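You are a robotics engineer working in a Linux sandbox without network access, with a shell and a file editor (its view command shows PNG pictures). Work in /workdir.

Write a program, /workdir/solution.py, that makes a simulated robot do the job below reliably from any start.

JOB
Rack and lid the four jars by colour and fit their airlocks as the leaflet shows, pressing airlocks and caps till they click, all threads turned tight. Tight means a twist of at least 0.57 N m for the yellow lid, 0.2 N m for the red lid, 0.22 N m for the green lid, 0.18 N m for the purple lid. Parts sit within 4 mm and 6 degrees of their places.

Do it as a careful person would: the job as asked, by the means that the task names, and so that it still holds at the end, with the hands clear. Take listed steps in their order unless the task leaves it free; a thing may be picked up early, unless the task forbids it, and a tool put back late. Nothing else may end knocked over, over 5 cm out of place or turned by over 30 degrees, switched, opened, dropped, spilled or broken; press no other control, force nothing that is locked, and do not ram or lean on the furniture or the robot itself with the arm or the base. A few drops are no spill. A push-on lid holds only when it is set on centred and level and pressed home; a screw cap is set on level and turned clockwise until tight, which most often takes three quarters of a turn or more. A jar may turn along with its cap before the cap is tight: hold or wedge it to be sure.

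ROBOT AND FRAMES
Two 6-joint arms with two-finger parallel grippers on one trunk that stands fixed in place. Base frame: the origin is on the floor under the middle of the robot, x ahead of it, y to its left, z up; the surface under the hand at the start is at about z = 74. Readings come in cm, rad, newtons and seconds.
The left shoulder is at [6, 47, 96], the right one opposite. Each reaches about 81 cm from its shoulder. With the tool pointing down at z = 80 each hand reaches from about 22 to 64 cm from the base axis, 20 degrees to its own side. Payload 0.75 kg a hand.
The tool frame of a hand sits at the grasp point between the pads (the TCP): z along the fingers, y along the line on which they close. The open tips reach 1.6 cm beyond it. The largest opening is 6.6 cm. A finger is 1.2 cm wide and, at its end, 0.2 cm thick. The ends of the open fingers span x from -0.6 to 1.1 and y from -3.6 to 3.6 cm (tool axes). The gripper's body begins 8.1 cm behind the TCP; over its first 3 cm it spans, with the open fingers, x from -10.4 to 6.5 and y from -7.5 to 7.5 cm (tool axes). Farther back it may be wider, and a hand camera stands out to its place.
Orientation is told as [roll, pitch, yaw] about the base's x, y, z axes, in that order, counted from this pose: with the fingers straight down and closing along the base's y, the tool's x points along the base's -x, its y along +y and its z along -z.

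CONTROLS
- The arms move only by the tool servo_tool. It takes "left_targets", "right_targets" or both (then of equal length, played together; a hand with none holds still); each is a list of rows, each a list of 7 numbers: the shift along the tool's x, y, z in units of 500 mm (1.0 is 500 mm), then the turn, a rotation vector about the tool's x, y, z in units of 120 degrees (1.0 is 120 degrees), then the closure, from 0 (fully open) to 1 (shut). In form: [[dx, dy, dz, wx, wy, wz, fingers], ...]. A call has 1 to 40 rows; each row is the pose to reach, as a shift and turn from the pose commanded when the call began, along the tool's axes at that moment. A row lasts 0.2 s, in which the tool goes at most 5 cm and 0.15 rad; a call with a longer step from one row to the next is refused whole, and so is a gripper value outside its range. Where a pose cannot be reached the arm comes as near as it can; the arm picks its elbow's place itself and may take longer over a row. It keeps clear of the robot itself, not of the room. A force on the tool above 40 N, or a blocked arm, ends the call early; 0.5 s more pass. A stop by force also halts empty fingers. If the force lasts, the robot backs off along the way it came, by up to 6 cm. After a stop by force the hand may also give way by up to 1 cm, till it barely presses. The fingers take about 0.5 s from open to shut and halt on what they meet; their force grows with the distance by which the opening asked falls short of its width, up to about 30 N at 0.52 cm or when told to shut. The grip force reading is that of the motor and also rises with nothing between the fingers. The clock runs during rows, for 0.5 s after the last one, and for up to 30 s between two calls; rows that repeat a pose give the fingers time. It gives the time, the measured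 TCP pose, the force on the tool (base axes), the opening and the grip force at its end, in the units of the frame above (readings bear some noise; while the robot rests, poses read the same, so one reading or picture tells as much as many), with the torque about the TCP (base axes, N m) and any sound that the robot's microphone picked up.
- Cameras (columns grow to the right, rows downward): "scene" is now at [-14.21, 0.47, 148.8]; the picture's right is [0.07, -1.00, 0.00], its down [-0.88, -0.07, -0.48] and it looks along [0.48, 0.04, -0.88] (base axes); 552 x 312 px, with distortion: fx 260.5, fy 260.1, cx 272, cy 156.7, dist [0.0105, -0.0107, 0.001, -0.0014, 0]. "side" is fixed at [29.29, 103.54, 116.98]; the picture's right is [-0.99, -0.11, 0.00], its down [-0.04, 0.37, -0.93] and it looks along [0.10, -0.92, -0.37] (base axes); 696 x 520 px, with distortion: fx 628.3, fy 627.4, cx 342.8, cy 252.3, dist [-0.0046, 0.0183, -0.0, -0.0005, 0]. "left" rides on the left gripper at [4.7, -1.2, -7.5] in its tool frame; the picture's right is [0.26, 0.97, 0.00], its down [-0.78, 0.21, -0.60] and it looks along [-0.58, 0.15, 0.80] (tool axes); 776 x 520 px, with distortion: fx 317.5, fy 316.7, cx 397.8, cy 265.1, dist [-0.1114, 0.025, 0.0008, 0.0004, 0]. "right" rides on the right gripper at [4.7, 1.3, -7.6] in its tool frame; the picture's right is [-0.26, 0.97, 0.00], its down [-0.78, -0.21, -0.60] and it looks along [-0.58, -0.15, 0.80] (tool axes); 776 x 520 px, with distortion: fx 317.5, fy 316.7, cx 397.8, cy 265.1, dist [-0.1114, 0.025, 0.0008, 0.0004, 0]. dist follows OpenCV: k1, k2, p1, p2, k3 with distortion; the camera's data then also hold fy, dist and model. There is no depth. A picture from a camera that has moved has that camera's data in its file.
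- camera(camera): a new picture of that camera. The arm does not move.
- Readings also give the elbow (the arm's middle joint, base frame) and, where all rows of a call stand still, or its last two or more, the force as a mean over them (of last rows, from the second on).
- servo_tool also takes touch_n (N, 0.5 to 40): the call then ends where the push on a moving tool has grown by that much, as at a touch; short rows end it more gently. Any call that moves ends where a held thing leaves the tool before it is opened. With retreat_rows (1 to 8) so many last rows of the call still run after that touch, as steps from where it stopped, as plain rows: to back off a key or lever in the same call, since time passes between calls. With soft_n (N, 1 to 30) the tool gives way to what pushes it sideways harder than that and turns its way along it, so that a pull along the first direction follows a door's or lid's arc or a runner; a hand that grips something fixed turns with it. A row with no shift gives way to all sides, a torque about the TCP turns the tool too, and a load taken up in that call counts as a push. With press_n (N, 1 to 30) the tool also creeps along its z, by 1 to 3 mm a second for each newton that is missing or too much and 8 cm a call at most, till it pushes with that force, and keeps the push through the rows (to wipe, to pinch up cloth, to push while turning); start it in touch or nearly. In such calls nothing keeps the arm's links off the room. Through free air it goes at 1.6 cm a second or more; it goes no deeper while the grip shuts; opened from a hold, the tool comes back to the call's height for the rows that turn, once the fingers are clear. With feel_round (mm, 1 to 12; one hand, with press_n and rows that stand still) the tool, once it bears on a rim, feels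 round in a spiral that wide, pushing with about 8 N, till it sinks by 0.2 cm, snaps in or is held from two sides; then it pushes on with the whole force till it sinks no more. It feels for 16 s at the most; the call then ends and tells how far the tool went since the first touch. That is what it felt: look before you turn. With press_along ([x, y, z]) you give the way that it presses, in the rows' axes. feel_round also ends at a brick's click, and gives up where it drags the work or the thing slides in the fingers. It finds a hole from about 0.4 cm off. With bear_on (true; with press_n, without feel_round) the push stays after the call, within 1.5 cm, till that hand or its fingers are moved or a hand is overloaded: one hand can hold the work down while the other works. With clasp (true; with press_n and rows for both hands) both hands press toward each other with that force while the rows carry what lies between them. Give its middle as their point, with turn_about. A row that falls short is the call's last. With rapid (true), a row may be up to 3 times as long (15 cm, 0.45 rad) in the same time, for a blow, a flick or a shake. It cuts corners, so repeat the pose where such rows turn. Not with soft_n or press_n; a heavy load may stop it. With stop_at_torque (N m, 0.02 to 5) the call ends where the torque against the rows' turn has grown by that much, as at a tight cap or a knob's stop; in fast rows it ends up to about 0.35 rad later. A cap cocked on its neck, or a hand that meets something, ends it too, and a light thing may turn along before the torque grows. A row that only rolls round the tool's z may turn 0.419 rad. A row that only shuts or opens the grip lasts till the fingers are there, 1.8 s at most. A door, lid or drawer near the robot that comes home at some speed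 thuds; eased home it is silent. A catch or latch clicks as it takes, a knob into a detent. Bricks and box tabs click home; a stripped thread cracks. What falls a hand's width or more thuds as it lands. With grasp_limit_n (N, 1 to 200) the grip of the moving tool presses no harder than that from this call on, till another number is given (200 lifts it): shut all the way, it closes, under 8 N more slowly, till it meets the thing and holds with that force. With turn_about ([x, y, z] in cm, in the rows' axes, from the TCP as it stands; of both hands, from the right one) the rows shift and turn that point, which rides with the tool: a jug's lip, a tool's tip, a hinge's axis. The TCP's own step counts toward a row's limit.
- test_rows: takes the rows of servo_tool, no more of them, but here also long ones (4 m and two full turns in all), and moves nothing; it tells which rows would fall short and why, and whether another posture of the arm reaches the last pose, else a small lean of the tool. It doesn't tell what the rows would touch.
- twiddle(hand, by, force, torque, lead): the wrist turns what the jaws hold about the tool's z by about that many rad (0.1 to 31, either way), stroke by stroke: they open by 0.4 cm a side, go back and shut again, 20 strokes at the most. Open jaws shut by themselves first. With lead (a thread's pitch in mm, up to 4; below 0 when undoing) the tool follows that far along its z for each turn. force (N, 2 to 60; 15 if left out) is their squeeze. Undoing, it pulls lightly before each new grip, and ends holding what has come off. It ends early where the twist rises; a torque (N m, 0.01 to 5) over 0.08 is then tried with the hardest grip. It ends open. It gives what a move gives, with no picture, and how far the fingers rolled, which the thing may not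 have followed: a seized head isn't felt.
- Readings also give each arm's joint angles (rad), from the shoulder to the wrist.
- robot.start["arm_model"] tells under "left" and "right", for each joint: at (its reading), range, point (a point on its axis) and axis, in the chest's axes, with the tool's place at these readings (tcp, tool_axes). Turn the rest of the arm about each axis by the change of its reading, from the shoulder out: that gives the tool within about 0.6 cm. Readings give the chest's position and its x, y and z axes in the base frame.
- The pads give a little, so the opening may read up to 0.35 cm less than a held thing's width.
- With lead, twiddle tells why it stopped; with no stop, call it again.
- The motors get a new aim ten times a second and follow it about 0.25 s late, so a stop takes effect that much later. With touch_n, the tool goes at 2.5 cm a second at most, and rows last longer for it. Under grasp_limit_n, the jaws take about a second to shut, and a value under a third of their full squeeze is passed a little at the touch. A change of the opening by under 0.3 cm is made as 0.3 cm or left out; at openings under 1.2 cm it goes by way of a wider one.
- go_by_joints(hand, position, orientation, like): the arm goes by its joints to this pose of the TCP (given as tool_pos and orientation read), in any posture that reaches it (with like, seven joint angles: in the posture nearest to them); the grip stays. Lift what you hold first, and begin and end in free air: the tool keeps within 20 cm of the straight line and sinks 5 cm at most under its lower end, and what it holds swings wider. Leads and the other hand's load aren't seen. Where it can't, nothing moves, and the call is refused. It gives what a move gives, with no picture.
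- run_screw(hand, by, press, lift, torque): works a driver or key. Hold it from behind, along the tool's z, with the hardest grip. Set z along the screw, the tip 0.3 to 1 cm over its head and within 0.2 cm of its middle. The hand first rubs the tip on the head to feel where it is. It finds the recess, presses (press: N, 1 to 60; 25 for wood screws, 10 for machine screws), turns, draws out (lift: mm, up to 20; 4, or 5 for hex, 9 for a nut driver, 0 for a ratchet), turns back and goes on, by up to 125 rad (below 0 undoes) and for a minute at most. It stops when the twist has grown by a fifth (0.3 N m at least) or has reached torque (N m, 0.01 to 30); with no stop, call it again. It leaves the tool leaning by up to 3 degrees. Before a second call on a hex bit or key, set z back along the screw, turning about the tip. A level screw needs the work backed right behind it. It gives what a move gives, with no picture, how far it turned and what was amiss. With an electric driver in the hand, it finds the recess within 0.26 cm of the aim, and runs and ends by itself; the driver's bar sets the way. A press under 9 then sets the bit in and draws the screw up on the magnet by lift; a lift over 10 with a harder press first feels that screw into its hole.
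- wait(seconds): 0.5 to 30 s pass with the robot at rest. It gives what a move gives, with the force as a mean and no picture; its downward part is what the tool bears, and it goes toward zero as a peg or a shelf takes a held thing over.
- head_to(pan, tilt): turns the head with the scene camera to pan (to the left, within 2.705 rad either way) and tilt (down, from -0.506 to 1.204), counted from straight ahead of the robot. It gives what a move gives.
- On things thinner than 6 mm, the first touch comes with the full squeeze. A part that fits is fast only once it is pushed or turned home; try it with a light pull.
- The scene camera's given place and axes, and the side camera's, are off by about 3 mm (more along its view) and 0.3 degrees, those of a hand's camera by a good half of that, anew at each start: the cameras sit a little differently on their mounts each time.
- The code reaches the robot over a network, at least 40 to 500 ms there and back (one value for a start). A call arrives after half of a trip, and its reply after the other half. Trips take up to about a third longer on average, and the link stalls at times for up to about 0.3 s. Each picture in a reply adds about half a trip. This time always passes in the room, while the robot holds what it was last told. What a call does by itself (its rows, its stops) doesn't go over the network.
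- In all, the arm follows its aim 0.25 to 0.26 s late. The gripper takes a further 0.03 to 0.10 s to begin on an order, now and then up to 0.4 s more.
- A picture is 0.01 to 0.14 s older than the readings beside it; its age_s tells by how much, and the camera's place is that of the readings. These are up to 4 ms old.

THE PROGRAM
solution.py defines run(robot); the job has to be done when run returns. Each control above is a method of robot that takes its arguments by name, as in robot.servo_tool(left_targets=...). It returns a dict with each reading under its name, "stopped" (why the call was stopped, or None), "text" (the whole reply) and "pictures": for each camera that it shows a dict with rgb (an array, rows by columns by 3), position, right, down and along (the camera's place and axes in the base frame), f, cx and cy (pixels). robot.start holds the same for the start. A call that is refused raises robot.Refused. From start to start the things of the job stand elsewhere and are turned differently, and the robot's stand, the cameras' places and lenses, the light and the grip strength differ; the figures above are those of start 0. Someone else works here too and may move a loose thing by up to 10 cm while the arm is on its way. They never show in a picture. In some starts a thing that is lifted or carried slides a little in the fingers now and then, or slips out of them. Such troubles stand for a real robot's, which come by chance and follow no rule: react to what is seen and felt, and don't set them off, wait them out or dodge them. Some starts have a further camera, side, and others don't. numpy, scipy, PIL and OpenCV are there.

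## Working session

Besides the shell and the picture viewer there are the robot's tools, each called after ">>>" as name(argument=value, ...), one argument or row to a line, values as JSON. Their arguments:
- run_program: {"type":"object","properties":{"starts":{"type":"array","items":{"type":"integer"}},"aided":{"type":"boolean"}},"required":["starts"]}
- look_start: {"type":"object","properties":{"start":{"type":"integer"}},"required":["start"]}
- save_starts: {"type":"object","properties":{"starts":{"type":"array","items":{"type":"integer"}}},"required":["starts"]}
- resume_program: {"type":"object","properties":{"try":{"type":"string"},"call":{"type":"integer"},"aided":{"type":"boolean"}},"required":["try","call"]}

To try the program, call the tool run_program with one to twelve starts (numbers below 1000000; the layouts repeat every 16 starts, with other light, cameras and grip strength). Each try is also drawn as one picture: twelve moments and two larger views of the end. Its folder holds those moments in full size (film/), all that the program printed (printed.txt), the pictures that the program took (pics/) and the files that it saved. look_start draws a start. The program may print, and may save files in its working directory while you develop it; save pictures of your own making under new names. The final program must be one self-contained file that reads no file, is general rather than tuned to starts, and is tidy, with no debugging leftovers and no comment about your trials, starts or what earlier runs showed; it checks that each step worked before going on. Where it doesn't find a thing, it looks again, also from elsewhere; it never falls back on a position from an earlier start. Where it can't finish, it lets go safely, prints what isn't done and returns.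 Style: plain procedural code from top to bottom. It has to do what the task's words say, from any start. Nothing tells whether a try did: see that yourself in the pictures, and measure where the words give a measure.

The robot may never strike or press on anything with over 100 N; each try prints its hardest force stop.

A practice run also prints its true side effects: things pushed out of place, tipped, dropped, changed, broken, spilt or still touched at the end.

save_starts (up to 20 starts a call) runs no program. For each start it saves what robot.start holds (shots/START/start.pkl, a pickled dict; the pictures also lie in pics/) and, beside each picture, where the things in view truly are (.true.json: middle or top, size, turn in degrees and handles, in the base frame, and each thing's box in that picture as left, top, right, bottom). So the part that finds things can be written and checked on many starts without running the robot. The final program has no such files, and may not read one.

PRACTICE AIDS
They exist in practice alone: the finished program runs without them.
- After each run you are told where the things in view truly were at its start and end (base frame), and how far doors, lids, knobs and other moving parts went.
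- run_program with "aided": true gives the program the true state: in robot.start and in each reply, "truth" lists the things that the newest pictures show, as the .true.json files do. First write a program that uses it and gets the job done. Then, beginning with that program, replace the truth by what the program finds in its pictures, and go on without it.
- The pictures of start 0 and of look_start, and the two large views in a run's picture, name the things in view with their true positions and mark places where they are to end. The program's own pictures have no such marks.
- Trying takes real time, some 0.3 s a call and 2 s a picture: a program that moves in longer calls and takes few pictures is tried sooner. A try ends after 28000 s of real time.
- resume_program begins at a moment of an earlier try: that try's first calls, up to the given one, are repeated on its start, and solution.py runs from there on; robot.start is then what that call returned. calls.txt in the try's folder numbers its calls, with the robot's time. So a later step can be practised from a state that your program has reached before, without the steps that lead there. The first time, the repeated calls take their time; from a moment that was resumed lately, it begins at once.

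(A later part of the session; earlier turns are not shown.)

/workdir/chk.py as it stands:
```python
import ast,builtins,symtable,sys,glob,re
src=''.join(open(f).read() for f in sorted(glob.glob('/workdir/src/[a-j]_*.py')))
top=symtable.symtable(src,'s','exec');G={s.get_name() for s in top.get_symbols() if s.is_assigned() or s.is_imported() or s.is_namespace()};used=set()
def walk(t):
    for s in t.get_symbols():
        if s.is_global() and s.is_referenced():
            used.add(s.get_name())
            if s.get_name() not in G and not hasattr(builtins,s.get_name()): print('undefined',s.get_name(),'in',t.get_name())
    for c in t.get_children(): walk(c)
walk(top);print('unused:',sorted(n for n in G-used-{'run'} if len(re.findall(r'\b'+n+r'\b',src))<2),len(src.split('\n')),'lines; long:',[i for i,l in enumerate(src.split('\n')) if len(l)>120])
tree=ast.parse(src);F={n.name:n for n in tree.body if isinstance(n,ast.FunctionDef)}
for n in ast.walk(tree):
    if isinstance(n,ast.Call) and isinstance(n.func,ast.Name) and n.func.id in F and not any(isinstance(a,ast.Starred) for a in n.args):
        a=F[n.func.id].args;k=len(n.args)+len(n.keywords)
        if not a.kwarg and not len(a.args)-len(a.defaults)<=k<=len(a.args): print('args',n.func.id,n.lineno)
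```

```bash
cd /workdir && ls && wc -l src/*.py && cat src/h_*.py
```

```text
an.py
boxpose.py
chk.py
dev.py
e.py
ed.py
ex
exp.sh
fin.sh
kin0.py
lst.py
m.py
mont.py
o.py
pics
runs
s.py
shots
solution.py
src
src_014
src_015b
src_019
src_020
src_023
src_024
src_025
src_030
src_old
start0
t1.py
t10.py
t11.py
t12.py
t13.py
t14.py
t15.py
t16.py
t17.py
t18.py
t19.py
t2.py
t20.py
t21.py
t22.py
t23.py
t24.py
t25.py
t26.py
t27.py
t28.py
t29.py
t3.py
t30.py
t31.py
t32.py
t33.py
t34.py
t35.py
t36.py
t37.py
t38.py
t39.py
t4.py
t40.py
t41.py
t42.py
t43.py
t44.py
t45.py
t46.py
t47.py
t48.py
t49.py
t5.py
t50.py
t50b.py
t51.py
t52.py
t53.py
t53b.py
t54.py
t55.py
t56.py
t57.py
t58.py
t59.py
t6.py
t60.py
t61.py
t62.py
t63.py
t64.py
t65.py
t66.py
t67.py
t68.py
t69.py
t7.py
t70.py
t71.py
t72.py
t73.py
t74.py
t75.py
t76.py
t77.py
t78.py
t8.py
t9.py
v
   152 src/a_basics.py
   110 src/b_shapes.py
   258 src/c_vision.py
   235 src/d_world.py
   409 src/e_find.py
   136 src/f_motion.py
   160 src/g_space.py
   191 src/h_look.py
   173 src/i_plan.py
   630 src/j_job.py
    37 src/k.py
    80 src/x_dev.py
  2571 total


# ---------------------------------------------------------------- looking and searching

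VIEW_ANGLES = ((28, 0), (35, 55), (35, -55), (8, 0))
IN_THE_FINGERS = np.array([0.25, 0.1, 0.25, 0.04, 0.1, 0.04])


def centred(hand, frame):
    """A round part in shut fingers lies midway between them and square to them."""
    local = inverse(ARM[hand]["tool"]) @ frame
    square = [0, 1, 0] if abs(local[1, 2]) > 0.7 else [1, 0, 1]
    axes = turn_onto(local[:3, 2], local[:3, 2] * square) @ local[:3, :3]
    return ARM[hand]["tool"] @ pose(local[:3, 3] * [1, 0, 1], axes)


def slid_poses(hand, frame):
    """Where a held part may be after it has slid or swung in the fingers."""
    tool, frame = ARM[hand]["tool"], centred(hand, frame)
    across, closing, along = tool[:3, :3].T
    swung = [turned_about(frame, to_outer(tool, [0.3, 0, 1]), angle * closing) for angle in np.linspace(-1, 1, 9)]
    shifts = [x * across + z * along for x in (-0.6, 0, 0.6) for z in (-0.7, -0.35, 0, 0.35, 0.7, 1.05)]
    return swung + [shifted(start, shift) for start in swung[3:6] for shift in shifts]


def has_sunk(thing):
    """Whether a part in this pose would reach into what it rests on."""
    points = to_outer(thing["pose"], surface_points(thing["kind"]))
    parts = [other["name"] for other in known_things() if other["kind"] in PARTS]
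    return thing["kind"] not in CARRIERS and min(room_around(points, 0, parts), points[:, 2].min() - TABLE_Z) < -0.45


def refit(view, thing):
    """Tries to find a thing that matches badly close by, as after a nudge or a slide in the fingers."""
    whole = rate(view, as_a_whole(thing))
    if whole["share"] < 0.25 or whole["match"] > SURE_MATCH[whole["kind"]] + 0.15 * (thing["on"] in HANDS):
        return
    starts, doubt, reaches = [thing["pose"]], spread(0.6, 0.5, 0.15, 0.15), (22, 12, 6, 3)
    if thing["on"] in HANDS:
        starts, reaches = slid_poses(thing["on"], thing["pose"]), (14, 7, 3)
        doubt = IN_THE_FINGERS * [1, 0.5, 1, 1, 1, 1]
    elif thing["kind"] in CARRIERS:
        doubt = 1.25 * ON_THE_TABLE
    fits = sorted((fit_alone(view, whole, start, doubt, reaches) for start in starts), key=merit)
    best = max((fit_alone(view, whole, fit["pose"], doubt) for fit in fits[-4:]), key=merit)
    better = best["match"] > max(SURE_MATCH[whole["kind"]], whole["match"] + 0.07)
    if better and best["share"] > 0.6 * whole["share"] and (thing["on"] or not has_sunk(best)):
        set_thing(thing, best["pose"], doubt / 2, thing["on"])
        correct_belief(view, [THINGS[name] for name in with_riders(thing)])
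        rate(view, thing)


def lose(thing):
    """Gives up the belief about a thing and about all that it carries; only a screwed-on lid stays with its jar."""
    for other in known_things():
        if other["on"] == thing["name"] and other["screwed"]:
            other["known"] = False
        elif other["on"] == thing["name"]:
            lose(other)
    thing.update(known=False, fitted=False, screwed=False, tight=False, missed=0, on=None, local=thing["pose"])


def vouched_for(thing, things):
    """Whether something that is fitted on this thing is seen in its place."""
    return any(other["on"] == thing["name"] and other["fitted"]
               and ((other["share"] > 0.3 and other["match"] > 0.6) or vouched_for(other, things)) for other in things)


def jar_under(name):
    """The racked jar that is, or carries, the thing of this name."""
    thing = THINGS.get(name)
    return thing and (thing if thing["on"] == "rack" else jar_under(thing["on"]))


def check_racked_jars(things):
    """Gives up a racked jar if neither it nor what it carries shows in several good pictures running."""
    if any(thing["share"] > 0.3 and thing["match"] > 0.7 and not hand_holding(thing) for thing in things):
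        for jar in [thing for thing in known_things() if thing["on"] == "rack"]:
            matches = [thing["match"] for thing in things if thing["share"] > 0.5 and jar_under(thing["name"]) is jar]
            jar["missed"] = (jar["missed"] + bool(matches)) * (max(matches, default=0) < 0.2)
            if jar["missed"] >= 4:
                lose(jar)


def look(hand, roughly=False):
    """Takes a picture with the hand's camera and brings the belief up to date with it."""
    view = take_view(hand)
    if roughly:
        align_roughly(view)
    BELIEF["cov"][SLOTS[hand], SLOTS[hand]] += np.diag((0.01 * ARM_SPREAD) ** 2)
    things = [thing for thing in known_things()
              if norm(thing["pose"][:3, 3] - view["frame"][:3, 3]) < 36 + SHAPES[thing["kind"]]["radius"]]
    for thing in things:
        if thing["kind"] in CARRIERS:
            loosen(thing, spread(0.02, 0, 0, 0.001))
        elif not thing["fitted"] or thing["on"] in HANDS:
            loosen(thing, spread(0.02, 0.02, 0.003, 0.003) * (2.5 if thing["on"] in HANDS else 1))
    correct_belief(view, things)
    for thing in things:
        rate(view, thing)
    for thing in things:
        sure = SURE_MATCH[thing["kind"]]
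        if (thing["fitted"] and thing["on"] not in HANDS) or vouched_for(thing, things):
            continue
        refit(view, thing)
        if thing["kind"] == "rack" and thing["share"] > 0.3 and thing["match"] < 0.5 * sure:
            find_rack_again(view)
        elif thing["kind"] not in CARRIERS and thing["on"] is None:
            check_way_up(view, thing)
            if thing["share"] > 0.55 and thing["match"] < 0.55 * sure:
                lose(thing)
    check_racked_jars(things)
    find_parts(view)
    return view


def nearer_hand(point):
    return min(HANDS, key=lambda hand: norm(point - SHOULDER[hand]))


def look_at(point, turn_of_view=0, distance=26):
    hand = nearer_hand(point)
    return go_to_see(hand, point, distance, *VIEW_ANGLES[turn_of_view % len(VIEW_ANGLES)]) and look(hand)


def overview(pan=0.1, tilt=1.0):
    for hand in HANDS:
        park(hand)
        ARM[hand]["closure"] = 0.0
    take_reading(ROBOT["robot"].head_to(pan=pan, tilt=tilt))
    return take_view("scene")


def search(kinds):
    """Looks closely wherever the head's picture shows a missing part's colour, then all over the table."""
    scene = overview()
    holder, rack = THINGS["holder"]["pose"], THINGS["rack"]["pose"]
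    sweep = [to_outer(holder, [x, 12, 1]) for x in (-5, 6)] + [to_outer(rack, [x, 3, 2]) for x in (-10, 10)]
    grid = ground_grid(np.arange(30, 75, 14), np.arange(-60, 80, 17), TABLE_Z + 2).reshape(-1, 3)
    visits = []
    while missing_parts(kinds) and len(visits) < 40:
        missing = missing_parts(kinds)
        hints = [point_at_height(scene, middle, TABLE_Z + (6 if thing["kind"] == "jar" else 2)) for thing in missing
                 for middle, _, _ in colour_patches(scene, unexplained(scene, thing), thing["kind"])[:3]]
        board = THINGS["board" if missing[0]["colour"] in COLOURS else "holder"]
        home = (missing[0] if missing[0]["pose"][2, 3] else board)["pose"]
        spots = [(point, 0) for point in hints] + [(home[:3, 3], 0.9)]
        spots += [(point, 1 + norm(point - home[:3, 3]) / 60) for point in sweep]
        spots += [(point, 1.3 + norm(point - home[:3, 3]) / 60) for point in grid[table_margin(grid) > 3]]
        counts = [sum(norm(point - visit) < 5 for visit in visits) for point, _ in spots]
        choice = int(np.argmin([0.7 * count + delay for count, (_, delay) in zip(counts, spots)]))
        visits.append(spots[choice][0])
        look_at(visits[-1], counts[choice] + 3 * (choice > len(hints)))
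    return not missing_parts(kinds)


def survey():
    """Finds the table and the rack, learns both arms' errors from views of the rack, and finds all parts."""
    for kind in CARRIERS:
        add_thing(kind, kind, "wood")
    for kind, colour in (("lid", None), ("jar", None), ("float", "blue"), ("airlock", "clear"), ("cap", "white")):
        for number, own in enumerate(COLOURS):
            add_thing(f"{kind} {number + 1}" if colour else f"{own} {kind}", kind, colour or own)
    rack = THINGS["rack"]
    for pan, tilt in ((0.1, 1.0), (0.4, 0.9), (-0.3, 0.9)):
        scene = overview(pan, tilt)
        find_carrier(scene, rack, np.arange(-30, 40, 0.8))
        if rack["known"]:
            break
    else:
        return False
    find_table(scene)
    for name, side in (("board", 1), ("holder", -1)):
        find_carrier(scene, THINGS[name], rack["pose"][1, 3] + side * np.arange(20, 50, 0.8))
    for hand, side, board in (("right", 1, THINGS["holder"]), ("left", -1, THINGS["board"])):
        for slant, swing in ((25, 0), (35, 55), (15, -55)):
            go_to_see(hand, to_outer(rack["pose"], [6 * side, 0, 2]), 28, slant, swing)
            look(hand, roughly=True)
        for depth, slant, swing in ((-5, 20, 0), (11, 20, 25 * side)) if board["known"] else ():
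            go_to_see(hand, to_outer(board["pose"], [3 * side, depth, 2]), 29, slant, swing)
            look(hand)
    if missing_parts(PARTS):
        search(PARTS)
    return True


def make_sure_of(thing):
    """Looks at a lying part from other sides till it is clear which end is its top."""
    for turn_of_view in (1, 2, 0, 3):
        if thing["known"] and thing["pose"][2, 2] < 0.6 and thing["way_up"] < 0.9:
            look_at(thing["pose"][:3, 3], turn_of_view, 23)
```

```bash
cd /workdir && cat src/i_*.py
```

```text
# ---------------------------------------------------------------- choosing grasps
# A grip is a height on the part's axis, how far beyond the TCP that point lies, the width there,
# and 1 if the fingers close on the part's ends instead of its sides.
# A hold is the tool's pose in the part's frame; it may be spun freely about the part's axis.
# A place has the pose of the part in it and, unless it is flat ground, the thing whose mouth takes the part.

GRIPS = {"jar": [(4.6, 1.0, 4.4, 0), (1.6, 0.6, 5.6, 0)], "lidded jar": [(5.35, 1.0, 5.2, 0), (1.6, 0.6, 5.6, 0)],
         "lid": [(0.15, 1.05, 5.2, 0), (-0.4, 1.05, 5.2, 0)], "cap": [(0.3, 1.15, 3.8, 0), (-0.3, 1.2, 3.8, 0)],
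         "airlock": [(2.8, 0.9, 3.2, 0), (1.0, 0.9, 3.2, 0), (-3.3, 1.15, 0.8, 0)],
         "float": [(0.6, 1.1, 2.15, 0), (-1.1, 1.1, 2.15, 0), (0.0, 1.3, 3.4, 1)]}
LOWEST_TIPS = {"jar": 3.0, "lid": -1.2, "airlock": -1.0, "float": -0.5, "cap": -1.0}
SLANTS = np.array([-135, -120, -105, -90, -70, -50, -30, -15, 0, 15, 25, 35, 45, 55, 70, 90, 105, 120, 135]) * DEG
SPINS = np.array([pose(0, turn(angle * UP)) for angle in np.arange(24) * 15 * DEG])
SEAT_DEPTH = {"jar": 2.6, "lid": 0.75, "airlock": 2.4, "float": 1.2, "cap": 0.93}
DETOUR = 12.0
ON_ITS_SIDE = {"jar": 4, "lid": 25, "airlock": 4, "float": 4, "cap": 25}


def mouth_of(place):
    return to_outer(THINGS[place["on"]]["pose"], place["mouth"])


def seat_in(parent, kind, colour=None):
    mouth = [SOCKET_X[colour], SOCKET_Y, 1.8] if kind == "jar" else SHAPES[parent["kind"]]["half"] * UP
    place = {"on": parent["name"], "mouth": mouth}
    return dict(place, pose=pose(mouth_of(place) + (SHAPES[kind]["half"] - SEAT_DEPTH[kind]) * UP))


def part_on(parent, kind):
    return next((thing for thing in known_things() if thing["on"] == parent["name"] and thing["kind"] == kind), None)


def with_riders(thing):
    return [other["name"] for other in known_things() if thing["name"] in (other["name"], other["on"])]


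def grips_of(thing):
    return GRIPS[as_a_whole(thing)["kind"]]


def grasp_costs(hand, tools, opening, ignore):
    """How awkward and how cramped the hand is at each pose."""
    cost = posture_cost(hand, tools) + (tools[..., 2, 1] / 0.35) ** 2 + 4 * ramp(tools[..., 2, 2], -0.9, -0.4) ** 2
    cost[(tools[..., 2, 2] > -0.45) | (abs(tools[..., 2, 1]) > 0.6)] = np.inf
    fine = np.isfinite(cost)
    if fine.any():
        balls = hand_balls(opening)
        room, room_above = (clearance(pose(rise * UP) @ tools[fine], balls, ignore) for rise in (0, 0.8))
        liftable = np.isfinite(posture_cost(hand, pose(4 * UP) @ tools[fine]))
        cramped = 3 * ramp(-room_above, -0.9, 0) ** 2 + 4 * ramp(-room, -0.4, 0) ** 2
        touching = 100 * ramp(-room, -0.05, 0.35) ** 0.5
        cost[fine] += np.where((room > -0.35) & liftable, cramped + touching, np.inf)
    return cost


def sight_cost(hand, kind, holds):
    """How badly the hand's camera sees a part held like this go into its seat."""
    cameras = holds @ ARM[hand]["mount"]
    line = unit(-(SHAPES[kind]["half"] + 0.5) * UP - cameras[..., :3, 3])
    off_middle = np.arccos((line * cameras[..., :3, 2]).sum(-1)) / DEG
    slant = np.arctan2(-holds[..., 2, 0], -holds[..., 2, 2]) / DEG
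    cost = ((slant - (20 if kind == "jar" else 28)) / 14) ** 2
    cost += (kind != "jar") * (np.maximum(off_middle - 36, 0) / 3) ** 2
    tips = holds[..., 2, :] @ [0.3, 0, 1.7, 1]
    return np.where((slant > -12) & (slant < 66) & (tips > LOWEST_TIPS[kind]), cost, np.inf)


def costs_at(place, hand, thing, holds, opening):
    """For each hold, the least cost of the hand with the part in this place, and the tool's pose for it."""
    tools = place["pose"] @ SPINS @ holds[:, None]
    cost = grasp_costs(hand, tools, opening, with_riders(thing) + [place["on"]])
    if "mouth" in place:
        cost += sight_cost(hand, thing["kind"], holds)[:, None]
    return cost.min(1), tools[np.arange(len(holds)), cost.argmin(1)]


def holds_for(grip, aside):
    height, beyond, _, by_ends = grip
    offset = pose([aside * by_ends - 0.3, aside * (1 - by_ends), -beyond])
    across = turn([90 * DEG * by_ends, 0, 0])
    return np.array([pose(height * UP, across @ pointing(0, slant)) @ offset for slant in SLANTS])


def all_costs_at(place, thing, gap=0.8, aside=0.0):
    """costs_at for each hand, grip and slant."""
    found = [[costs_at(place, hand, thing, holds_for(grip, aside), min(grip[2] + 2 * gap, FULL_OPENING))
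              for grip in grips_of(thing)] for hand in HANDS]
    cost, tools = (np.array([[pair[i] for pair in row] for row in found]) for i in (0, 1))
    if thing["kind"] == "jar" and place["pose"][2, 2] < 0.8:
        cost[:, 0] = np.inf
    if thing["kind"] == "airlock":
        cost[:, 2, abs(SLANTS) < 65 * DEG] = np.inf
    if thing["kind"] in ("lid", "cap"):
        cost[:, 1, abs(SLANTS) < 95 * DEG] = np.inf
    return cost, tools


def free_spots(thing):
    """A few roomy, flat spots: handy for the left arm, for the right one, and for both."""
    grid = ground_grid(np.arange(28, 60, 1.5), np.arange(-60, 70, 1.5), TABLE_Z).reshape(-1, 3)
    grid = grid[table_margin(grid) > 8]
    size = max(SHAPES[thing["kind"]]["half"], SHAPES[thing["kind"]]["radius"])
    for board in known_things():
        if board["kind"] in ("board", "holder"):
            grid[(abs(to_inner(board["pose"], grid)[:, :2]) < np.array([11.7, 12.9]) - size - 1).all(1), 2] += 1
    circle, ignore = np.array(leaning_axes(90 * DEG, 16)), with_riders(thing)
    clear = [room_around(grid[:, None] + radius * circle + 0.9 * UP, 0, ignore) > 0.8
             for radius in np.arange(0, size + 6, 1.0)]
    room = np.cumprod(clear, 0).sum(0) - 1 - size
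    left, right = (norm((grid - SHOULDER[hand])[:, :2]) for hand in HANDS)
    spots = []
    for cost in [abs(left - 38) + 0.15 * right, abs(right - 38) + 0.15 * left] + [np.maximum(left, right)] * 3:
        cost = np.where(room >= 1, cost - 2.5 * room, np.inf)
        for spot in spots:
            cost[norm(grid - spot) < 5] = np.inf
        if np.isfinite(cost.min()):
            spots.append(grid[np.argmin(cost)])
    return spots


def stopovers(thing, goal):
    """Places where the part can be put down to be taken anew; a lid or cap stands on edge only to be turned over."""
    kind = thing["kind"]
    upset = any(other["kind"] == kind and other["pose"][2, 2] < 0.5 for other in known_things())
    axes = [UP] * (kind != "airlock") + leaning_axes(90 * DEG, 8) * (upset or kind not in ("lid", "cap"))
    places = [{"on": None, "pose": pose(spot + resting_height(kind, axis) * UP, turn_onto(UP, axis))}
              for spot in free_spots(thing) for axis in axes]
    if kind == "airlock":
        lids = [lid for lid in known_things() if lid["tight"] and lid["name"] != goal["on"]]
        places += [seat_in(lid, kind) for lid in lids if (part_on(lid, kind) or thing) is thing]
    return places


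def routes_to(thing, goal):
    """The stopovers with the cost from each on to the goal, and the cost to the goal from each grasp."""
    places = stopovers(thing, goal)
    direct = onward = all_costs_at(goal, thing, 0.5)[0]
    costs = [all_costs_at(place, thing)[0] for place in places]
    for _ in range(3):
        for place, cost in zip(places, costs):
            place["onward"] = DETOUR + ON_ITS_SIDE[thing["kind"]] * (place["pose"][2, 2] < 0.5) + (cost + onward).min()
        onward = np.min([direct] + [place["onward"] + cost for place, cost in zip(places, costs)], 0)
    return places, onward


def best_grasp(thing, onward):
    """The best way to take a part. In a tight spot the fingers open less, and one passes closer than the other."""
    options = []
    tight = [(0.5, aside, spin, 8) for aside in (-0.28, 0.28) for spin in (-5, 0, 5)]
    for gap, aside, spin, extra in [(1.0, 0, 0, 0), (0.55, 0, 0, 2), (0.55, 0, 7.5, 2)] + tight:
        place = {"on": None, "pose": thing["pose"] @ pose(0, turn(spin * DEG * UP))}
        cost, tools = all_costs_at(place, thing, gap, aside)
        cost = cost + extra + onward + thing.get("failures", 0)
        for number, grip in enumerate(GRIPS["float"] if thing["kind"] == "float" else []):
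            cost[:, number] += 60 * ramp(-clearance(tools[:, number], hand_balls(grip[2]), [thing["name"]]), 0, 0.3)
        index = np.unravel_index(np.argmin(cost), cost.shape)
        width = grips_of(thing)[index[1]][2]
        options.append({"cost": cost[index], "index": index, "hand": HANDS[index[0]], "width": width,
                        "opening": min(width + 2 * gap, FULL_OPENING), "hold": inverse(thing["pose"]) @ tools[index]})
        if cost[index] < 8:
            break
    return min(options, key=lambda option: option["cost"])


def best_place(hand, thing, goal, places):
    """Where to take the held part, as it really sits in the fingers, and the tool's pose there."""
    options = []
    for place in [goal] + places:
        cost, tools = costs_at(place, hand, thing, inverse(thing["local"])[None], ARM[hand]["opening"] + 1)
        options.append((cost[0] + place.get("onward", 0), place, tools[0]))
    return min(options, key=lambda option: option[0])
```

```bash
cd /workdir && cat t78.py ed.py fin.sh exp.sh dev.py
```

```text
exec(open("dev.py").read())
def gap(t):
    pads=to_outer(ARM[t['on']]['tool'],[[x,0,z] for x in (-0.2,0.3,0.8) for z in np.linspace(-1,1.8,8)])
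    return distance_to(SHAPES[as_a_whole(t)['kind']],to_inner(t['pose'],pads)).min()
G=[];R=[]
for run in (30,24,23):
  for d in sorted(glob.glob(f'runs/{run:03d}_start*')):
    s=int(d.split('start')[1]);L=log_of(run,s);prev={};wait={}
    for r in L:
        if r[1]=='look':
            set_state(r[3])
            for t in THINGS.values():
                n=t['name']
                if t['on'] in HANDS: G.append((round(gap(t),2),s,r[0],n,round(float(t['match']),2),round(t['share'],2)))
                if n in prev and prev[n][0] in HANDS and t['on'] is None and prev[n][1][2,3]<80 and abs(prev[n][1][2,2])<.5: wait[n]=(prev[n][1],r[0])
                if n in wait and t['on'] in HANDS:
                    f,c=wait.pop(n);R.append((round(norm((prev[n][1]-f)[:2,3]),1),s,c,n,round(float(table_margin(f[:3,3])))))
                prev[n]=(t['on'],t['pose'])
    _LOGS.clear()
G.sort(reverse=True);print(len(G));[print(*g) for g in G[:14]]
R.sort(reverse=True);print(len(R));[print(*g) for g in R[:16]];print(np.percentile([r[4] for r in R],[0,25,50,75]))
print('poor matches while held');[print(*g) for g in sorted([g for g in G if g[5]>.3],key=lambda g:g[4])[:14]]
def sub(p,*pairs):
    import glob
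    p=glob.glob('/workdir/src/'+p+'_*')[0] if len(p)==1 else p
    s=open(p).read()
    for a,b in zip(pairs[::2],pairs[1::2]):
        assert a in s,(p,a);s=s.replace(a,b)
    open(p,'w').write(s)
def func(p,text,after=None):
    """replace (or insert after another) a top-level function"""
    import glob,re
    p=glob.glob('/workdir/src/'+p+'_*')[0];s=open(p).read();text=text.strip('\n')+'\n'
    name=after or re.match(r'def (\w+)',text).group(1)
    m=re.search(r'^def '+name+r'\(.*?\n(?=\n\n\S|\Z)',s,re.S|re.M);assert m,name
    open(p,'w').write(s[:m.end()]+'\n\n'+text+s[m.end():] if after else s[:m.start()]+text+s[m.end():])
def drop(p,name):
    import glob,re
    p=glob.glob('/workdir/src/'+p+'_*')[0];s=open(p).read()
    m=re.search(r'\n\n^def '+name+r'\(.*?\n(?=\n\n\S|\Z)',s,re.S|re.M);assert m,name
    open(p,'w').write(s[:m.start()]+s[m.end():])
#!/bin/bash
cat /workdir/src/[a-j]_*.py > /workdir/solution.py
python3 /workdir/chk.py
#!/bin/bash
cat /workdir/src/[a-j]_*.py /workdir/src/x_dev.py $1 > /workdir/solution.py
python3 /workdir/chk.py
"""offline helpers"""
import glob,pickle,sys,json,time
import numpy as np, cv2
np.set_printoptions(precision=2,suppress=True,linewidth=190)
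for _f in sorted(glob.glob('/workdir/src/[a-j]_*.py')): exec(compile(open(_f).read(),_f,'exec'),globals())
def from_truth(T):
    out=[]
    for i,t in enumerate(T):
        w=t['name'].split();k=w[-1]
        R=turn([0,0,t['yaw']*DEG]) if k=='rack' else np.eye(3)
        out.append({'name':f'{k}{i}','kind':k,'colour':w[0],'pose':pose(t['centre'],R),'tilt':t['tilt']})
    return out
def draw(view,things,scene=None,sc=2,mask=True):
    im=cv2.resize(view['rgb'].astype(np.uint8),None,fx=sc,fy=sc,interpolation=cv2.INTER_CUBIC)
    if mask:
        cs,_=cv2.findContours(cv2.resize(view['hidden'],None,fx=sc,fy=sc),cv2.RETR_LIST,cv2.CHAIN_APPROX_NONE);cv2.drawContours(im,cs,-1,(90,90,255),1)
    for t in things:
        e=visible_edges(view,t,scene if scene is not None else things)
        if not len(e['pixels']): continue
        search_edges(view,e,t['colour'],3);g=agreement(e['offset'],e['score'],np.zeros(len(e['pixels'])),1.2).max(1)
        for p,a in zip(e['pixels'],g): cv2.circle(im,tuple((((p+.5)*sc-.5)*16).astype(int)),16,(0,255,255) if a>.3 else (255,0,255),-1,cv2.LINE_AA,4)
    return im
def show(ims,cols=2,name='a'):
    h=max(i.shape[0] for i in ims);w=max(i.shape[1] for i in ims);W=np.zeros((h*((len(ims)+cols-1)//cols),w*min(cols,len(ims)),3),np.uint8)
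    for k,i in enumerate(ims): W[k//cols*h:k//cols*h+i.shape[0],k%cols*w:k%cols*w+i.shape[1]]=i
    cv2.imwrite(f'/workdir/v/{name}.png',W[...,::-1])
def load_views(s,run='011'):
    L=pickle.load(open(f'/workdir/runs/{run}_start{s}/log.pkl','rb'));V,T=pickle.load(open(f'/workdir/runs/{run}_start{s}/views.pkl','rb'));out=[]
    for tag,i,d,tools in V:
        p=dict(L[i][2]['pictures'][d['camera']]);p['rgb']=cv2.imdecode(p['rgb'],1);v=make_view(p);v.update(d,tag=tag,raw=p['rgb'],tools=tools,index=i)
        if d['camera'] in HANDS: hide_fingers(v,tools[d['camera']],6.6)
        out.append(v)
    return out,T
def crop(v,p,half,size=200,im=None):
    c=project(v,np.array(p));k=v['lens'][0]/norm(v['frame'][:3,3]-p)*half;s=size/2/k
    return cv2.warpAffine(v['raw'] if im is None else im,np.array([[s,0,size/2-s*c[0]],[0,s,size/2-s*c[1]]]),(size,size),flags=cv2.INTER_CUBIC)
def label(im,t): cv2.putText(im,t,(2,11),0,.4,(0,0,0),3);cv2.putText(im,t,(2,11),0,.4,(255,255,0));return im
_LOGS={}
def log_of(run,s):
    if (run,s) not in _LOGS:
        f=open(f'/workdir/runs/{run:03d}_start{s}/log.pkl','rb');out=[]
        try:
            while True: out.append(pickle.load(f))
        except EOFError: pass
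        _LOGS[run,s]=out
    return _LOGS[run,s]
def set_state(st):
    st=pickle.loads(pickle.dumps(st));THINGS.clear();THINGS.update(st['THINGS']);ARM.update(st['ARM']);TABLE.update(st['TABLE']);FURNITURE[:]=st['FURNITURE'];BELIEF.update(st['BELIEF'])
    if BELIEF['cov'].ndim==1: BELIEF['cov']=np.diag(BELIEF['cov'])
def view_at(run,s,call):
    """the view of the look at or before this call, with the state after it"""
    L=log_of(run,s);r=[r for r in L if r[1]=='look' and r[0]<=call][-1];c=[x for x in L if x[0]==r[0] and x[1]=='camera'][0]
    set_state(r[3]);cam=r[2]['camera'];p=dict(c[3]['pictures'][cam]);p['rgb']=cv2.imdecode(p['rgb'],1);v=make_view(p);v['told']=v['frame'];v.update(r[2],raw=p['rgb'],truth=c[3].get('truth'),call=r[0])
    hide_fingers(v,ARM[cam]['tool'],ARM[cam]['opening']);return v
def snap(run,s,call,name=None,half=5,size=330,marks=True):
    v=view_at(run,s,call)
    if name is None: return label(cv2.resize(draw(v,known_things(),sc=1) if marks else v['raw'],None,fx=size/520,fy=size/520,interpolation=cv2.INTER_AREA)[::-1,::-1].copy(),f'{s}:{v["call"]}')
    p=THINGS[name]['pose'][:3,3];c=project(v,p);k=v['lens'][0]/norm(v['frame'][:3,3]-p)*half;sc=size/2/k
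    im=cv2.warpAffine(v['raw'],np.array([[sc,0,size/2-sc*c[0]],[0,sc,size/2-sc*c[1]]]),(size,size),flags=cv2.INTER_CUBIC)
    for t in known_things() if marks else ():
        e=matched_edges(v,t,3)
        if e:
            g=agreement(e['offset'],e['score'],np.zeros(len(e['pixels'])),1.5).max(1)
            for q,a in zip(e['pixels'],g): cv2.circle(im,tuple(np.clip(((q-c)*sc+size/2)*16,-9999,99999).astype(int).tolist()),20,(0,255,255) if a>.3 else (255,0,255),-1,cv2.LINE_AA,4)
    return label(im[::-1,::-1].copy(),f'{s}:{v["call"]} {name} m{THINGS[name]["match"]:.2f}')
```

```bash
cd /workdir && sed -n 1,330p src/j_job.py
```

```text
# ---------------------------------------------------------------- taking and putting

TIGHT = {"yellow": 0.57, "red": 0.2, "green": 0.22, "purple": 0.18}
WRIST_FRICTION = 0.07
# How deep a part is aimed into its mouth, and how deep it has to get to be in: at a first, gentle try, and in all.
PROBE_DEPTHS = {"jar": (1.15, 0.8), "airlock": (0.9, 0.28), "float": (0.75, 0.3)}
ENTRY_DEPTHS = {"jar": (2.6, 1.8), "lid": (0.9, 0.52), "airlock": (1.9, 1.2), "float": (1.2, 0.7), "cap": (0.75, 0.4)}
FLOAT_DEPTH = 4.75
FRUITLESS = []


def holds_still(hand, thing):
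    """Whether the part is still between the fingers; if it is not, the belief about it is given up."""
    if thing["on"] == hand and ARM[hand]["opening"] < 0.2:
        lose(thing)
    return thing["on"] == hand


def shut_on(hand, thing, width):
    """Closes the fingers. False if what they meet isn't as wide as the part."""
    set_opening(hand, 0)
    if not -0.6 < ARM[hand]["opening"] - width < 0.4:
        return False
    set_thing(thing, centred(hand, thing["pose"]), IN_THE_FINGERS, hand)
    return True


def way_out(tool):
    """The direction nearest to up in which the fingers slide off a part."""
    return unit(UP - tool[:3, 1] * tool[2, 1])


def back_off(hand, tool):
    """A pose over this one from which the camera has a good view of what was between the fingers."""
    inward = unit(SHOULDER[hand] - tool[:3, 3])
    choices = np.array([shifted(tool, up * way_out(tool) - back * tool[:3, 2] + nearer * inward)
                        for up, back, nearer in ((3, 4, 0), (5, 1, 0), (4, 0, 0), (3.5, 0, 2))])
    room = np.minimum(clearance(choices, hand_balls(FULL_OPENING)), 1.2)
    return choices[np.argmin(np.minimum(posture_cost(hand, choices), 99) / 4 + np.arange(4) - 6 * room)]


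def withdraw(hand):
    """Takes the opened fingers up and off a part."""
    ARM[hand].update(push=0.0, bound=False)
    tool = ARM[hand]["tool"]
    above = shifted(tool, 2.5 * way_out(tool))
    follow({hand: np.r_[line_path(hand, tool, above, 5), line_path(hand, above, back_off(hand, tool), 10)]})


def let_go(hand, thing, on=None):
    set_opening(hand, min(ARM[hand]["opening"] + 1.3, FULL_OPENING))
    set_thing(thing, thing["pose"], spread(0.25, 0.25, 0.08, 0.08), on)
    withdraw(hand)


def has_stayed(thing, frame, within):
    return thing["known"] and norm(step_between(frame, thing["pose"]) * [1, 1, 1, 4, 4, 4]) < within


def reach_round(hand, thing, grasp):
    """Brings the open fingers down round the part, looking on the way. False if it moved or they were held up."""
    planned, narrow = thing["pose"], grasp["opening"] < grasp["width"] + 1.05 < 6
    ARM[hand]["closure"] = 1 - grasp["opening"] / FULL_OPENING
    target = planned @ grasp["hold"]
    out = way_out(target)
    for rise in (2.8, 1.5) if narrow else (2.8,):
        go_straight(hand, shifted(target, rise * out), 8)
        look(hand)
        if not has_stayed(thing, planned, 1.5):
            return False
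        target = thing["pose"] @ grasp["hold"]
        settle(hand, shifted(target, (rise - 0.3) * out), *((0.08, 3) if rise < 2 else (0.2, 1)))
    go_straight(hand, target, 4)
    if (ARM[hand]["tool"] - target)[:3, 3] @ out < 0.9:
        settle(hand, target, 0.15, 2)
    return (ARM[hand]["tool"] - target)[:3, 3] @ out < 0.35


def pick(thing, onward):
    """Takes the part by its best grasp and lifts it. Returns the hand, or None if it has to be tried anew."""
    for _ in range(3):
        grasp = best_grasp(thing, onward)
        hand, planned = grasp["hand"], thing["pose"]
        if not np.isfinite(grasp["cost"]):
            return None
        ARM[hand]["closure"] = 0.0
        ready = park(OTHER[hand]) and travel(hand, back_off(hand, planned @ grasp["hold"])) and look(hand)
        if not (ready and thing["known"]) or has_stayed(thing, planned, 0.6):
            break
    thing.setdefault("failures", np.zeros(onward.shape))[grasp["index"]] += 4
    if not (ready and has_stayed(thing, planned, 1.5)):
        return None
    if reach_round(hand, thing, grasp) and shut_on(hand, thing, grasp["width"]):
        tool, axis = ARM[hand]["tool"], thing["pose"][:3, 2]
        up = axis if thing["kind"] == "jar" and axis[2] > 0.8 else UP
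        go_straight(hand, shifted(tool, (4 if np.isfinite(posture_cost(hand, shifted(tool, 4 * up))) else 3) * up), 6)
    else:
        set_opening(hand, grasp["opening"])
        withdraw(hand)
    held = holds_still(hand, thing)
    look(hand)
    return hand if held else None


def tool_for(thing, middle, axis=UP):
    """The tool's pose that puts the held part's middle and axis there."""
    frame, tool = thing["pose"], ARM[hand_holding(thing)]["tool"]
    return pose(middle, turn_onto(frame[:3, 2], axis) @ frame[:3, :3]) @ inverse(frame) @ tool


def lay_down(hand, thing, place):
    """Lowers the part till it rests on flat ground."""
    middle, axis = place["pose"][:3, 3], place["pose"][:3, 2]
    go_straight(hand, tool_for(thing, middle + 1.0 * UP, axis))
    look(hand)
    if holds_still(hand, thing):
        go_straight(hand, tool_for(thing, middle - 0.15 * UP, axis), 3, 2)
    return holds_still(hand, thing)


def depth_in(thing, place):
    return mouth_of(place)[2] + SHAPES[thing["kind"]]["half"] - thing["pose"][2, 3]


def tool_at_depth(thing, place, depth, aside=0, axis=UP):
    """The tool's pose that puts the held part's foot so deep in the mouth."""
    return tool_for(thing, mouth_of(place) + aside - depth * UP + SHAPES[thing["kind"]]["half"] * axis, axis)


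def expect_upright(name):
    """A racked jar sways at a touch, and stands straight again once it is left alone."""
    jar = jar_under(name)
    if jar:
        middle = seat_in(THINGS["rack"], "jar", jar["colour"])["pose"][:3, 3]
        set_thing(jar, pose(middle + np.clip(jar["pose"][:3, 3] - middle, -0.08, 0.08) * [1, 1, 0]),
                  spread(0.1, 0.02, 0.003), "rack")


def fix_in(thing, place, depth):
    """Believes from now on that the part is fast in its seat."""
    local = pose(place["mouth"] + (SHAPES[thing["kind"]]["half"] - depth) * UP)
    set_thing(thing, THINGS[place["on"]]["pose"] @ local, spread(0.03, 0.04, 0.006), place["on"])
    thing["fitted"] = True
    expect_upright(thing["name"])


def hooking_poses(thing, place, side):
    """A skirt dips on one side, comes up against the neck there, and is levelled over it."""
    axis = unit(UP + side * 0.45 / (SHAPES[thing["kind"]]["radius"] - 0.3))
    stops = ((-0.85, 0.3, axis), (-0.08, 0.3, axis), (-0.08, -0.3, axis), (0.35, -0.25, UP),
             (ENTRY_DEPTHS[thing["kind"]][0], 0, UP))
    return [tool_at_depth(thing, place, depth, out * side, up) for depth, out, up in stops]


def hook_on(hand, thing, place, attempt):
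    """Sets a lid or cap over its neck."""
    near = unit(ARM[hand]["tool"][:3, 0] * [1, 1, 0])
    sides = [near, -near, np.cross(UP, near), np.cross(near, UP)]
    dipped = np.array([hooking_poses(thing, place, side)[1] for side in sides])
    cost = grasp_costs(hand, dipped, ARM[hand]["opening"], (thing["name"], place["on"])) + [0, 0.5, 1, 1]
    side = sides[np.argsort(cost)[attempt % max(1, (cost < cost.min() + 5).sum())]]
    go_straight(hand, hooking_poses(thing, place, side)[0], 4)
    look(hand)
    poses = hooking_poses(thing, place, side)
    if holds_still(hand, thing) and go_straight(hand, poses[1], 2, 2) and go_straight(hand, poses[2], 1.5, 2):
        follow({hand: np.r_[line_path(hand, poses[2], poses[3], 1.5), line_path(hand, poses[3], poses[4], 1.5)]}, 2)


def lower_in(hand, thing, place, attempt):
    """Lowers a part straight into a hole; later attempts aim a little to its sides."""
    aside = 0.13 * leaning_axes(90 * DEG, 5)[2 * attempt % 5] * (attempt > 1)
    go_straight(hand, tool_at_depth(thing, place, -0.6), 4)
    look(hand)
    settle(hand, tool_at_depth(thing, place, -0.3, aside), 0.07)
    for aim, enough in (PROBE_DEPTHS[thing["kind"]], ENTRY_DEPTHS[thing["kind"]]):
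        if not go_straight(hand, tool_at_depth(thing, place, aim, aside), 2.5, 2) or depth_in(thing, place) < enough:
            break


def enter(hand, thing, place):
    """Brings the part into the mouth. If it comes to rest on the rim, lifts it and aims anew."""
    for attempt in range(7):
        if not (holds_still(hand, thing) and go_straight(hand, tool_at_depth(thing, place, -1.4), 5)):
            return False
        look(hand)
        clear_height = ARM[hand]["tool"][2, 3]
        if holds_still(hand, thing):
            (hook_on if thing["kind"] in ("lid", "cap") else lower_in)(hand, thing, place, attempt)
        if not holds_still(hand, thing):
            return False
        loosen(thing, spread(0.1, 0.1, 0.05, 0.05))
        if jar_under(place["on"]):
            loosen(jar_under(place["on"]), spread(0.1, 0.02, 0.02))
        look(hand)
        if depth_in(thing, place) > ENTRY_DEPTHS[thing["kind"]][1] and is_over(thing, place, 0.4, 8):
            return holds_still(hand, thing) and THINGS[place["on"]]["known"]
        go_straight(hand, shifted(ARM[hand]["tool"], (clear_height - ARM[hand]["tool"][2, 3]) * UP), 4)
        expect_upright(place["on"])
    return False


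def is_over(thing, place, within, degrees):
    return norm((thing["pose"][:3, 3] - mouth_of(place))[:2]) < within and thing["pose"][2, 2] > np.cos(degrees * DEG)


def press_home(hand, thing, place):
    """Pushes harder and harder till the part clicks."""
    home = tool_at_depth(thing, place, SEAT_DEPTH[thing["kind"]])
    for push in (12, 17, 22, 27, 32):
        above = ARM[hand]["tool"][2, 3] - home[2, 3]
        if "snap" not in ROBOT["heard"] and above > -0.5:
            go_straight(hand, shifted(home, max(above, 0) * UP), 2, 5, push)
    ease_off(hand)
    return "snap" in ROBOT["heard"]


def ease_off(hand):
    if ARM[hand]["push"]:
        go_straight(hand, ARM[hand]["tool"], 2, 3, 2)


def sits_in(view, thing, place, depth, within=0.35):
    """Whether the picture shows the part upright in the mouth, and that deep."""
    seen = rate(view, thing)["match"] > 0.6 * SURE_MATCH[thing["kind"]] or vouched_for(thing, known_things())
    return seen and is_over(thing, place, 0.45, 6) and abs(depth_in(thing, place) - depth) < within


def shows_blue(view, place):
    """Whether the picture is blue where the top of a float would be in this airlock."""
    top = mouth_of(place) + ground_grid(np.linspace(-0.9, 0.9, 10), np.linspace(-0.9, 0.9, 10), -1.75)
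    return np.percentile(warmth_of(sample(view["rgb"], project(view, top))), 4) < -0.2


def float_is_in(hand, thing, place):
    """Whether the float has sunk into its airlock: it shows in the mouth but doesn't stand out of it."""
    set_thing(thing, pose(mouth_of(place) - 3.05 * UP), spread(0.1, 0.05, 0.01), place["on"])
    for turn_of_view in (None, 0, 3, 1):
        view = look(hand) if turn_of_view is None else look_at(mouth_of(place), turn_of_view, 18)
        for rise in (0.3, 1.2) if view else ():
            stuck = fit_alone(view, thing, pose(mouth_of(place) + rise * UP), spread(0.3, 0.5, 0.15), (14, 7, 3))
            if stuck["match"] > 0.7 and stuck["pose"][2, 3] > mouth_of(place)[2] - 1:
                set_thing(thing, stuck["pose"], spread(0.2, 0.2, 0.05))
                thing["way_up"] = 0.0
                return False
        if view and shows_blue(view, place):
            return True
    lose(thing)
    return False


def put(hand, thing, place, tool, for_good):
    """Carries the part to a place and leaves it there; in its seat it counts as fitted once that is seen or heard."""
    kind, held_as = thing["kind"], thing["local"]
    hover = shifted(tool, (SEAT_DEPTH[kind] * ("mouth" in place) + 2.5) * UP)
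    if not travel(hand, hover if np.isfinite(posture_cost(hand, hover)) else shifted(tool, 4 * UP)):
        place["onward"] = place.get("onward", 0) + 10
        return
    look(hand)
    if not holds_still(hand, thing) or angle_between(held_as[:3, 2], thing["local"][:3, 2]) > 8 * DEG:
        return
    if "mouth" not in place:
        if lay_down(hand, thing, place):
            let_go(hand, thing)
            look(hand)
        return
    ROBOT["heard"] = ""
    entered = enter(hand, thing, place)
    if not holds_still(hand, thing):
        set_thing(thing, place["pose"], spread(0.3, 0.3, 0.1))
    elif not entered:
        place["onward"] = place.get("onward", 0) + 100
        return
    clicked = entered and kind in ("airlock", "cap") and for_good and press_home(hand, thing, place)
    let_go(hand, thing, place["on"])
    expect_upright(place["on"])
    sits = float_is_in(hand, thing, place) if kind == "float" else sits_in(look(hand), thing, place, SEAT_DEPTH[kind])
    if for_good and (clicked if kind in ("airlock", "cap") else sits):
        fix_in(thing, place, FLOAT_DEPTH if kind == "float" else SEAT_DEPTH[kind])
    elif thing["known"] and (for_good or not entered):
        set_thing(thing, thing["pose"], spread(0.3, 0.3, 0.1, 0.1))


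def deliver(hand, thing, goal, places):
    """Puts the held part in its seat or, if that can't be done with this grasp, down on the way."""
    thing.pop("failures", None)
    for _ in range(5):
        if holds_still(hand, thing):
            cost, place, tool = best_place(hand, thing, goal, places)
            if np.isfinite(cost):
                put(hand, thing, place, tool, place is goal)
    if holds_still(hand, thing):
        set_aside(hand, thing)


def bring(thing, goal, places, onward):
    """Takes the part to its seat, unless a closer look shows it there already."""
    kind = thing["kind"]
    if kind in ("jar", "lid") and is_over(thing, goal, 1.0, 12):
        view = look_at(thing["pose"][:3, 3], 1, 20)
        if view and thing["known"] and sits_in(view, thing, goal, SEAT_DEPTH[kind] + 0.2, 0.5):
            fix_in(thing, goal, SEAT_DEPTH[kind])
    hand = thing["known"] and not thing["fitted"] and pick(thing, onward)
    if hand:
        deliver(hand, thing, goal, places)


def set_aside(hand, thing):
    """Puts the held part down on the nearest free spot, as it is."""
    axis = thing["pose"][:3, 2]
    for spot in sorted(free_spots(thing), key=lambda spot: norm(spot - SHOULDER[hand])):
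        place = {"pose": pose(spot + resting_height(thing["kind"], axis) * UP, thing["pose"][:3, :3])}
        if travel(hand, tool_for(thing, place["pose"][:3, 3] + 3 * UP, axis)):
            lay_down(hand, thing, place)
            break
    let_go(hand, thing)
    look(hand)


def open_seats(kind):
    """The seats that are ready for a part of this kind, each with the parts that could go there."""
    seats = []
    for colour in COLOURS[::-1] if kind in ("jar", "lid") else COLOURS:
        jar, lid = THINGS[colour + " jar"], THINGS[colour + " lid"]
        airlock = part_on(lid, "airlock")
        if next_step(colour) == kind:
            parent = {"jar": THINGS["rack"], "lid": jar, "airlock": lid}.get(kind, airlock)
            parts = [thing for thing in known_things() if thing["kind"] == kind and not thing["fitted"]
                     and thing["colour"] not in set(COLOURS) - {colour}]
```

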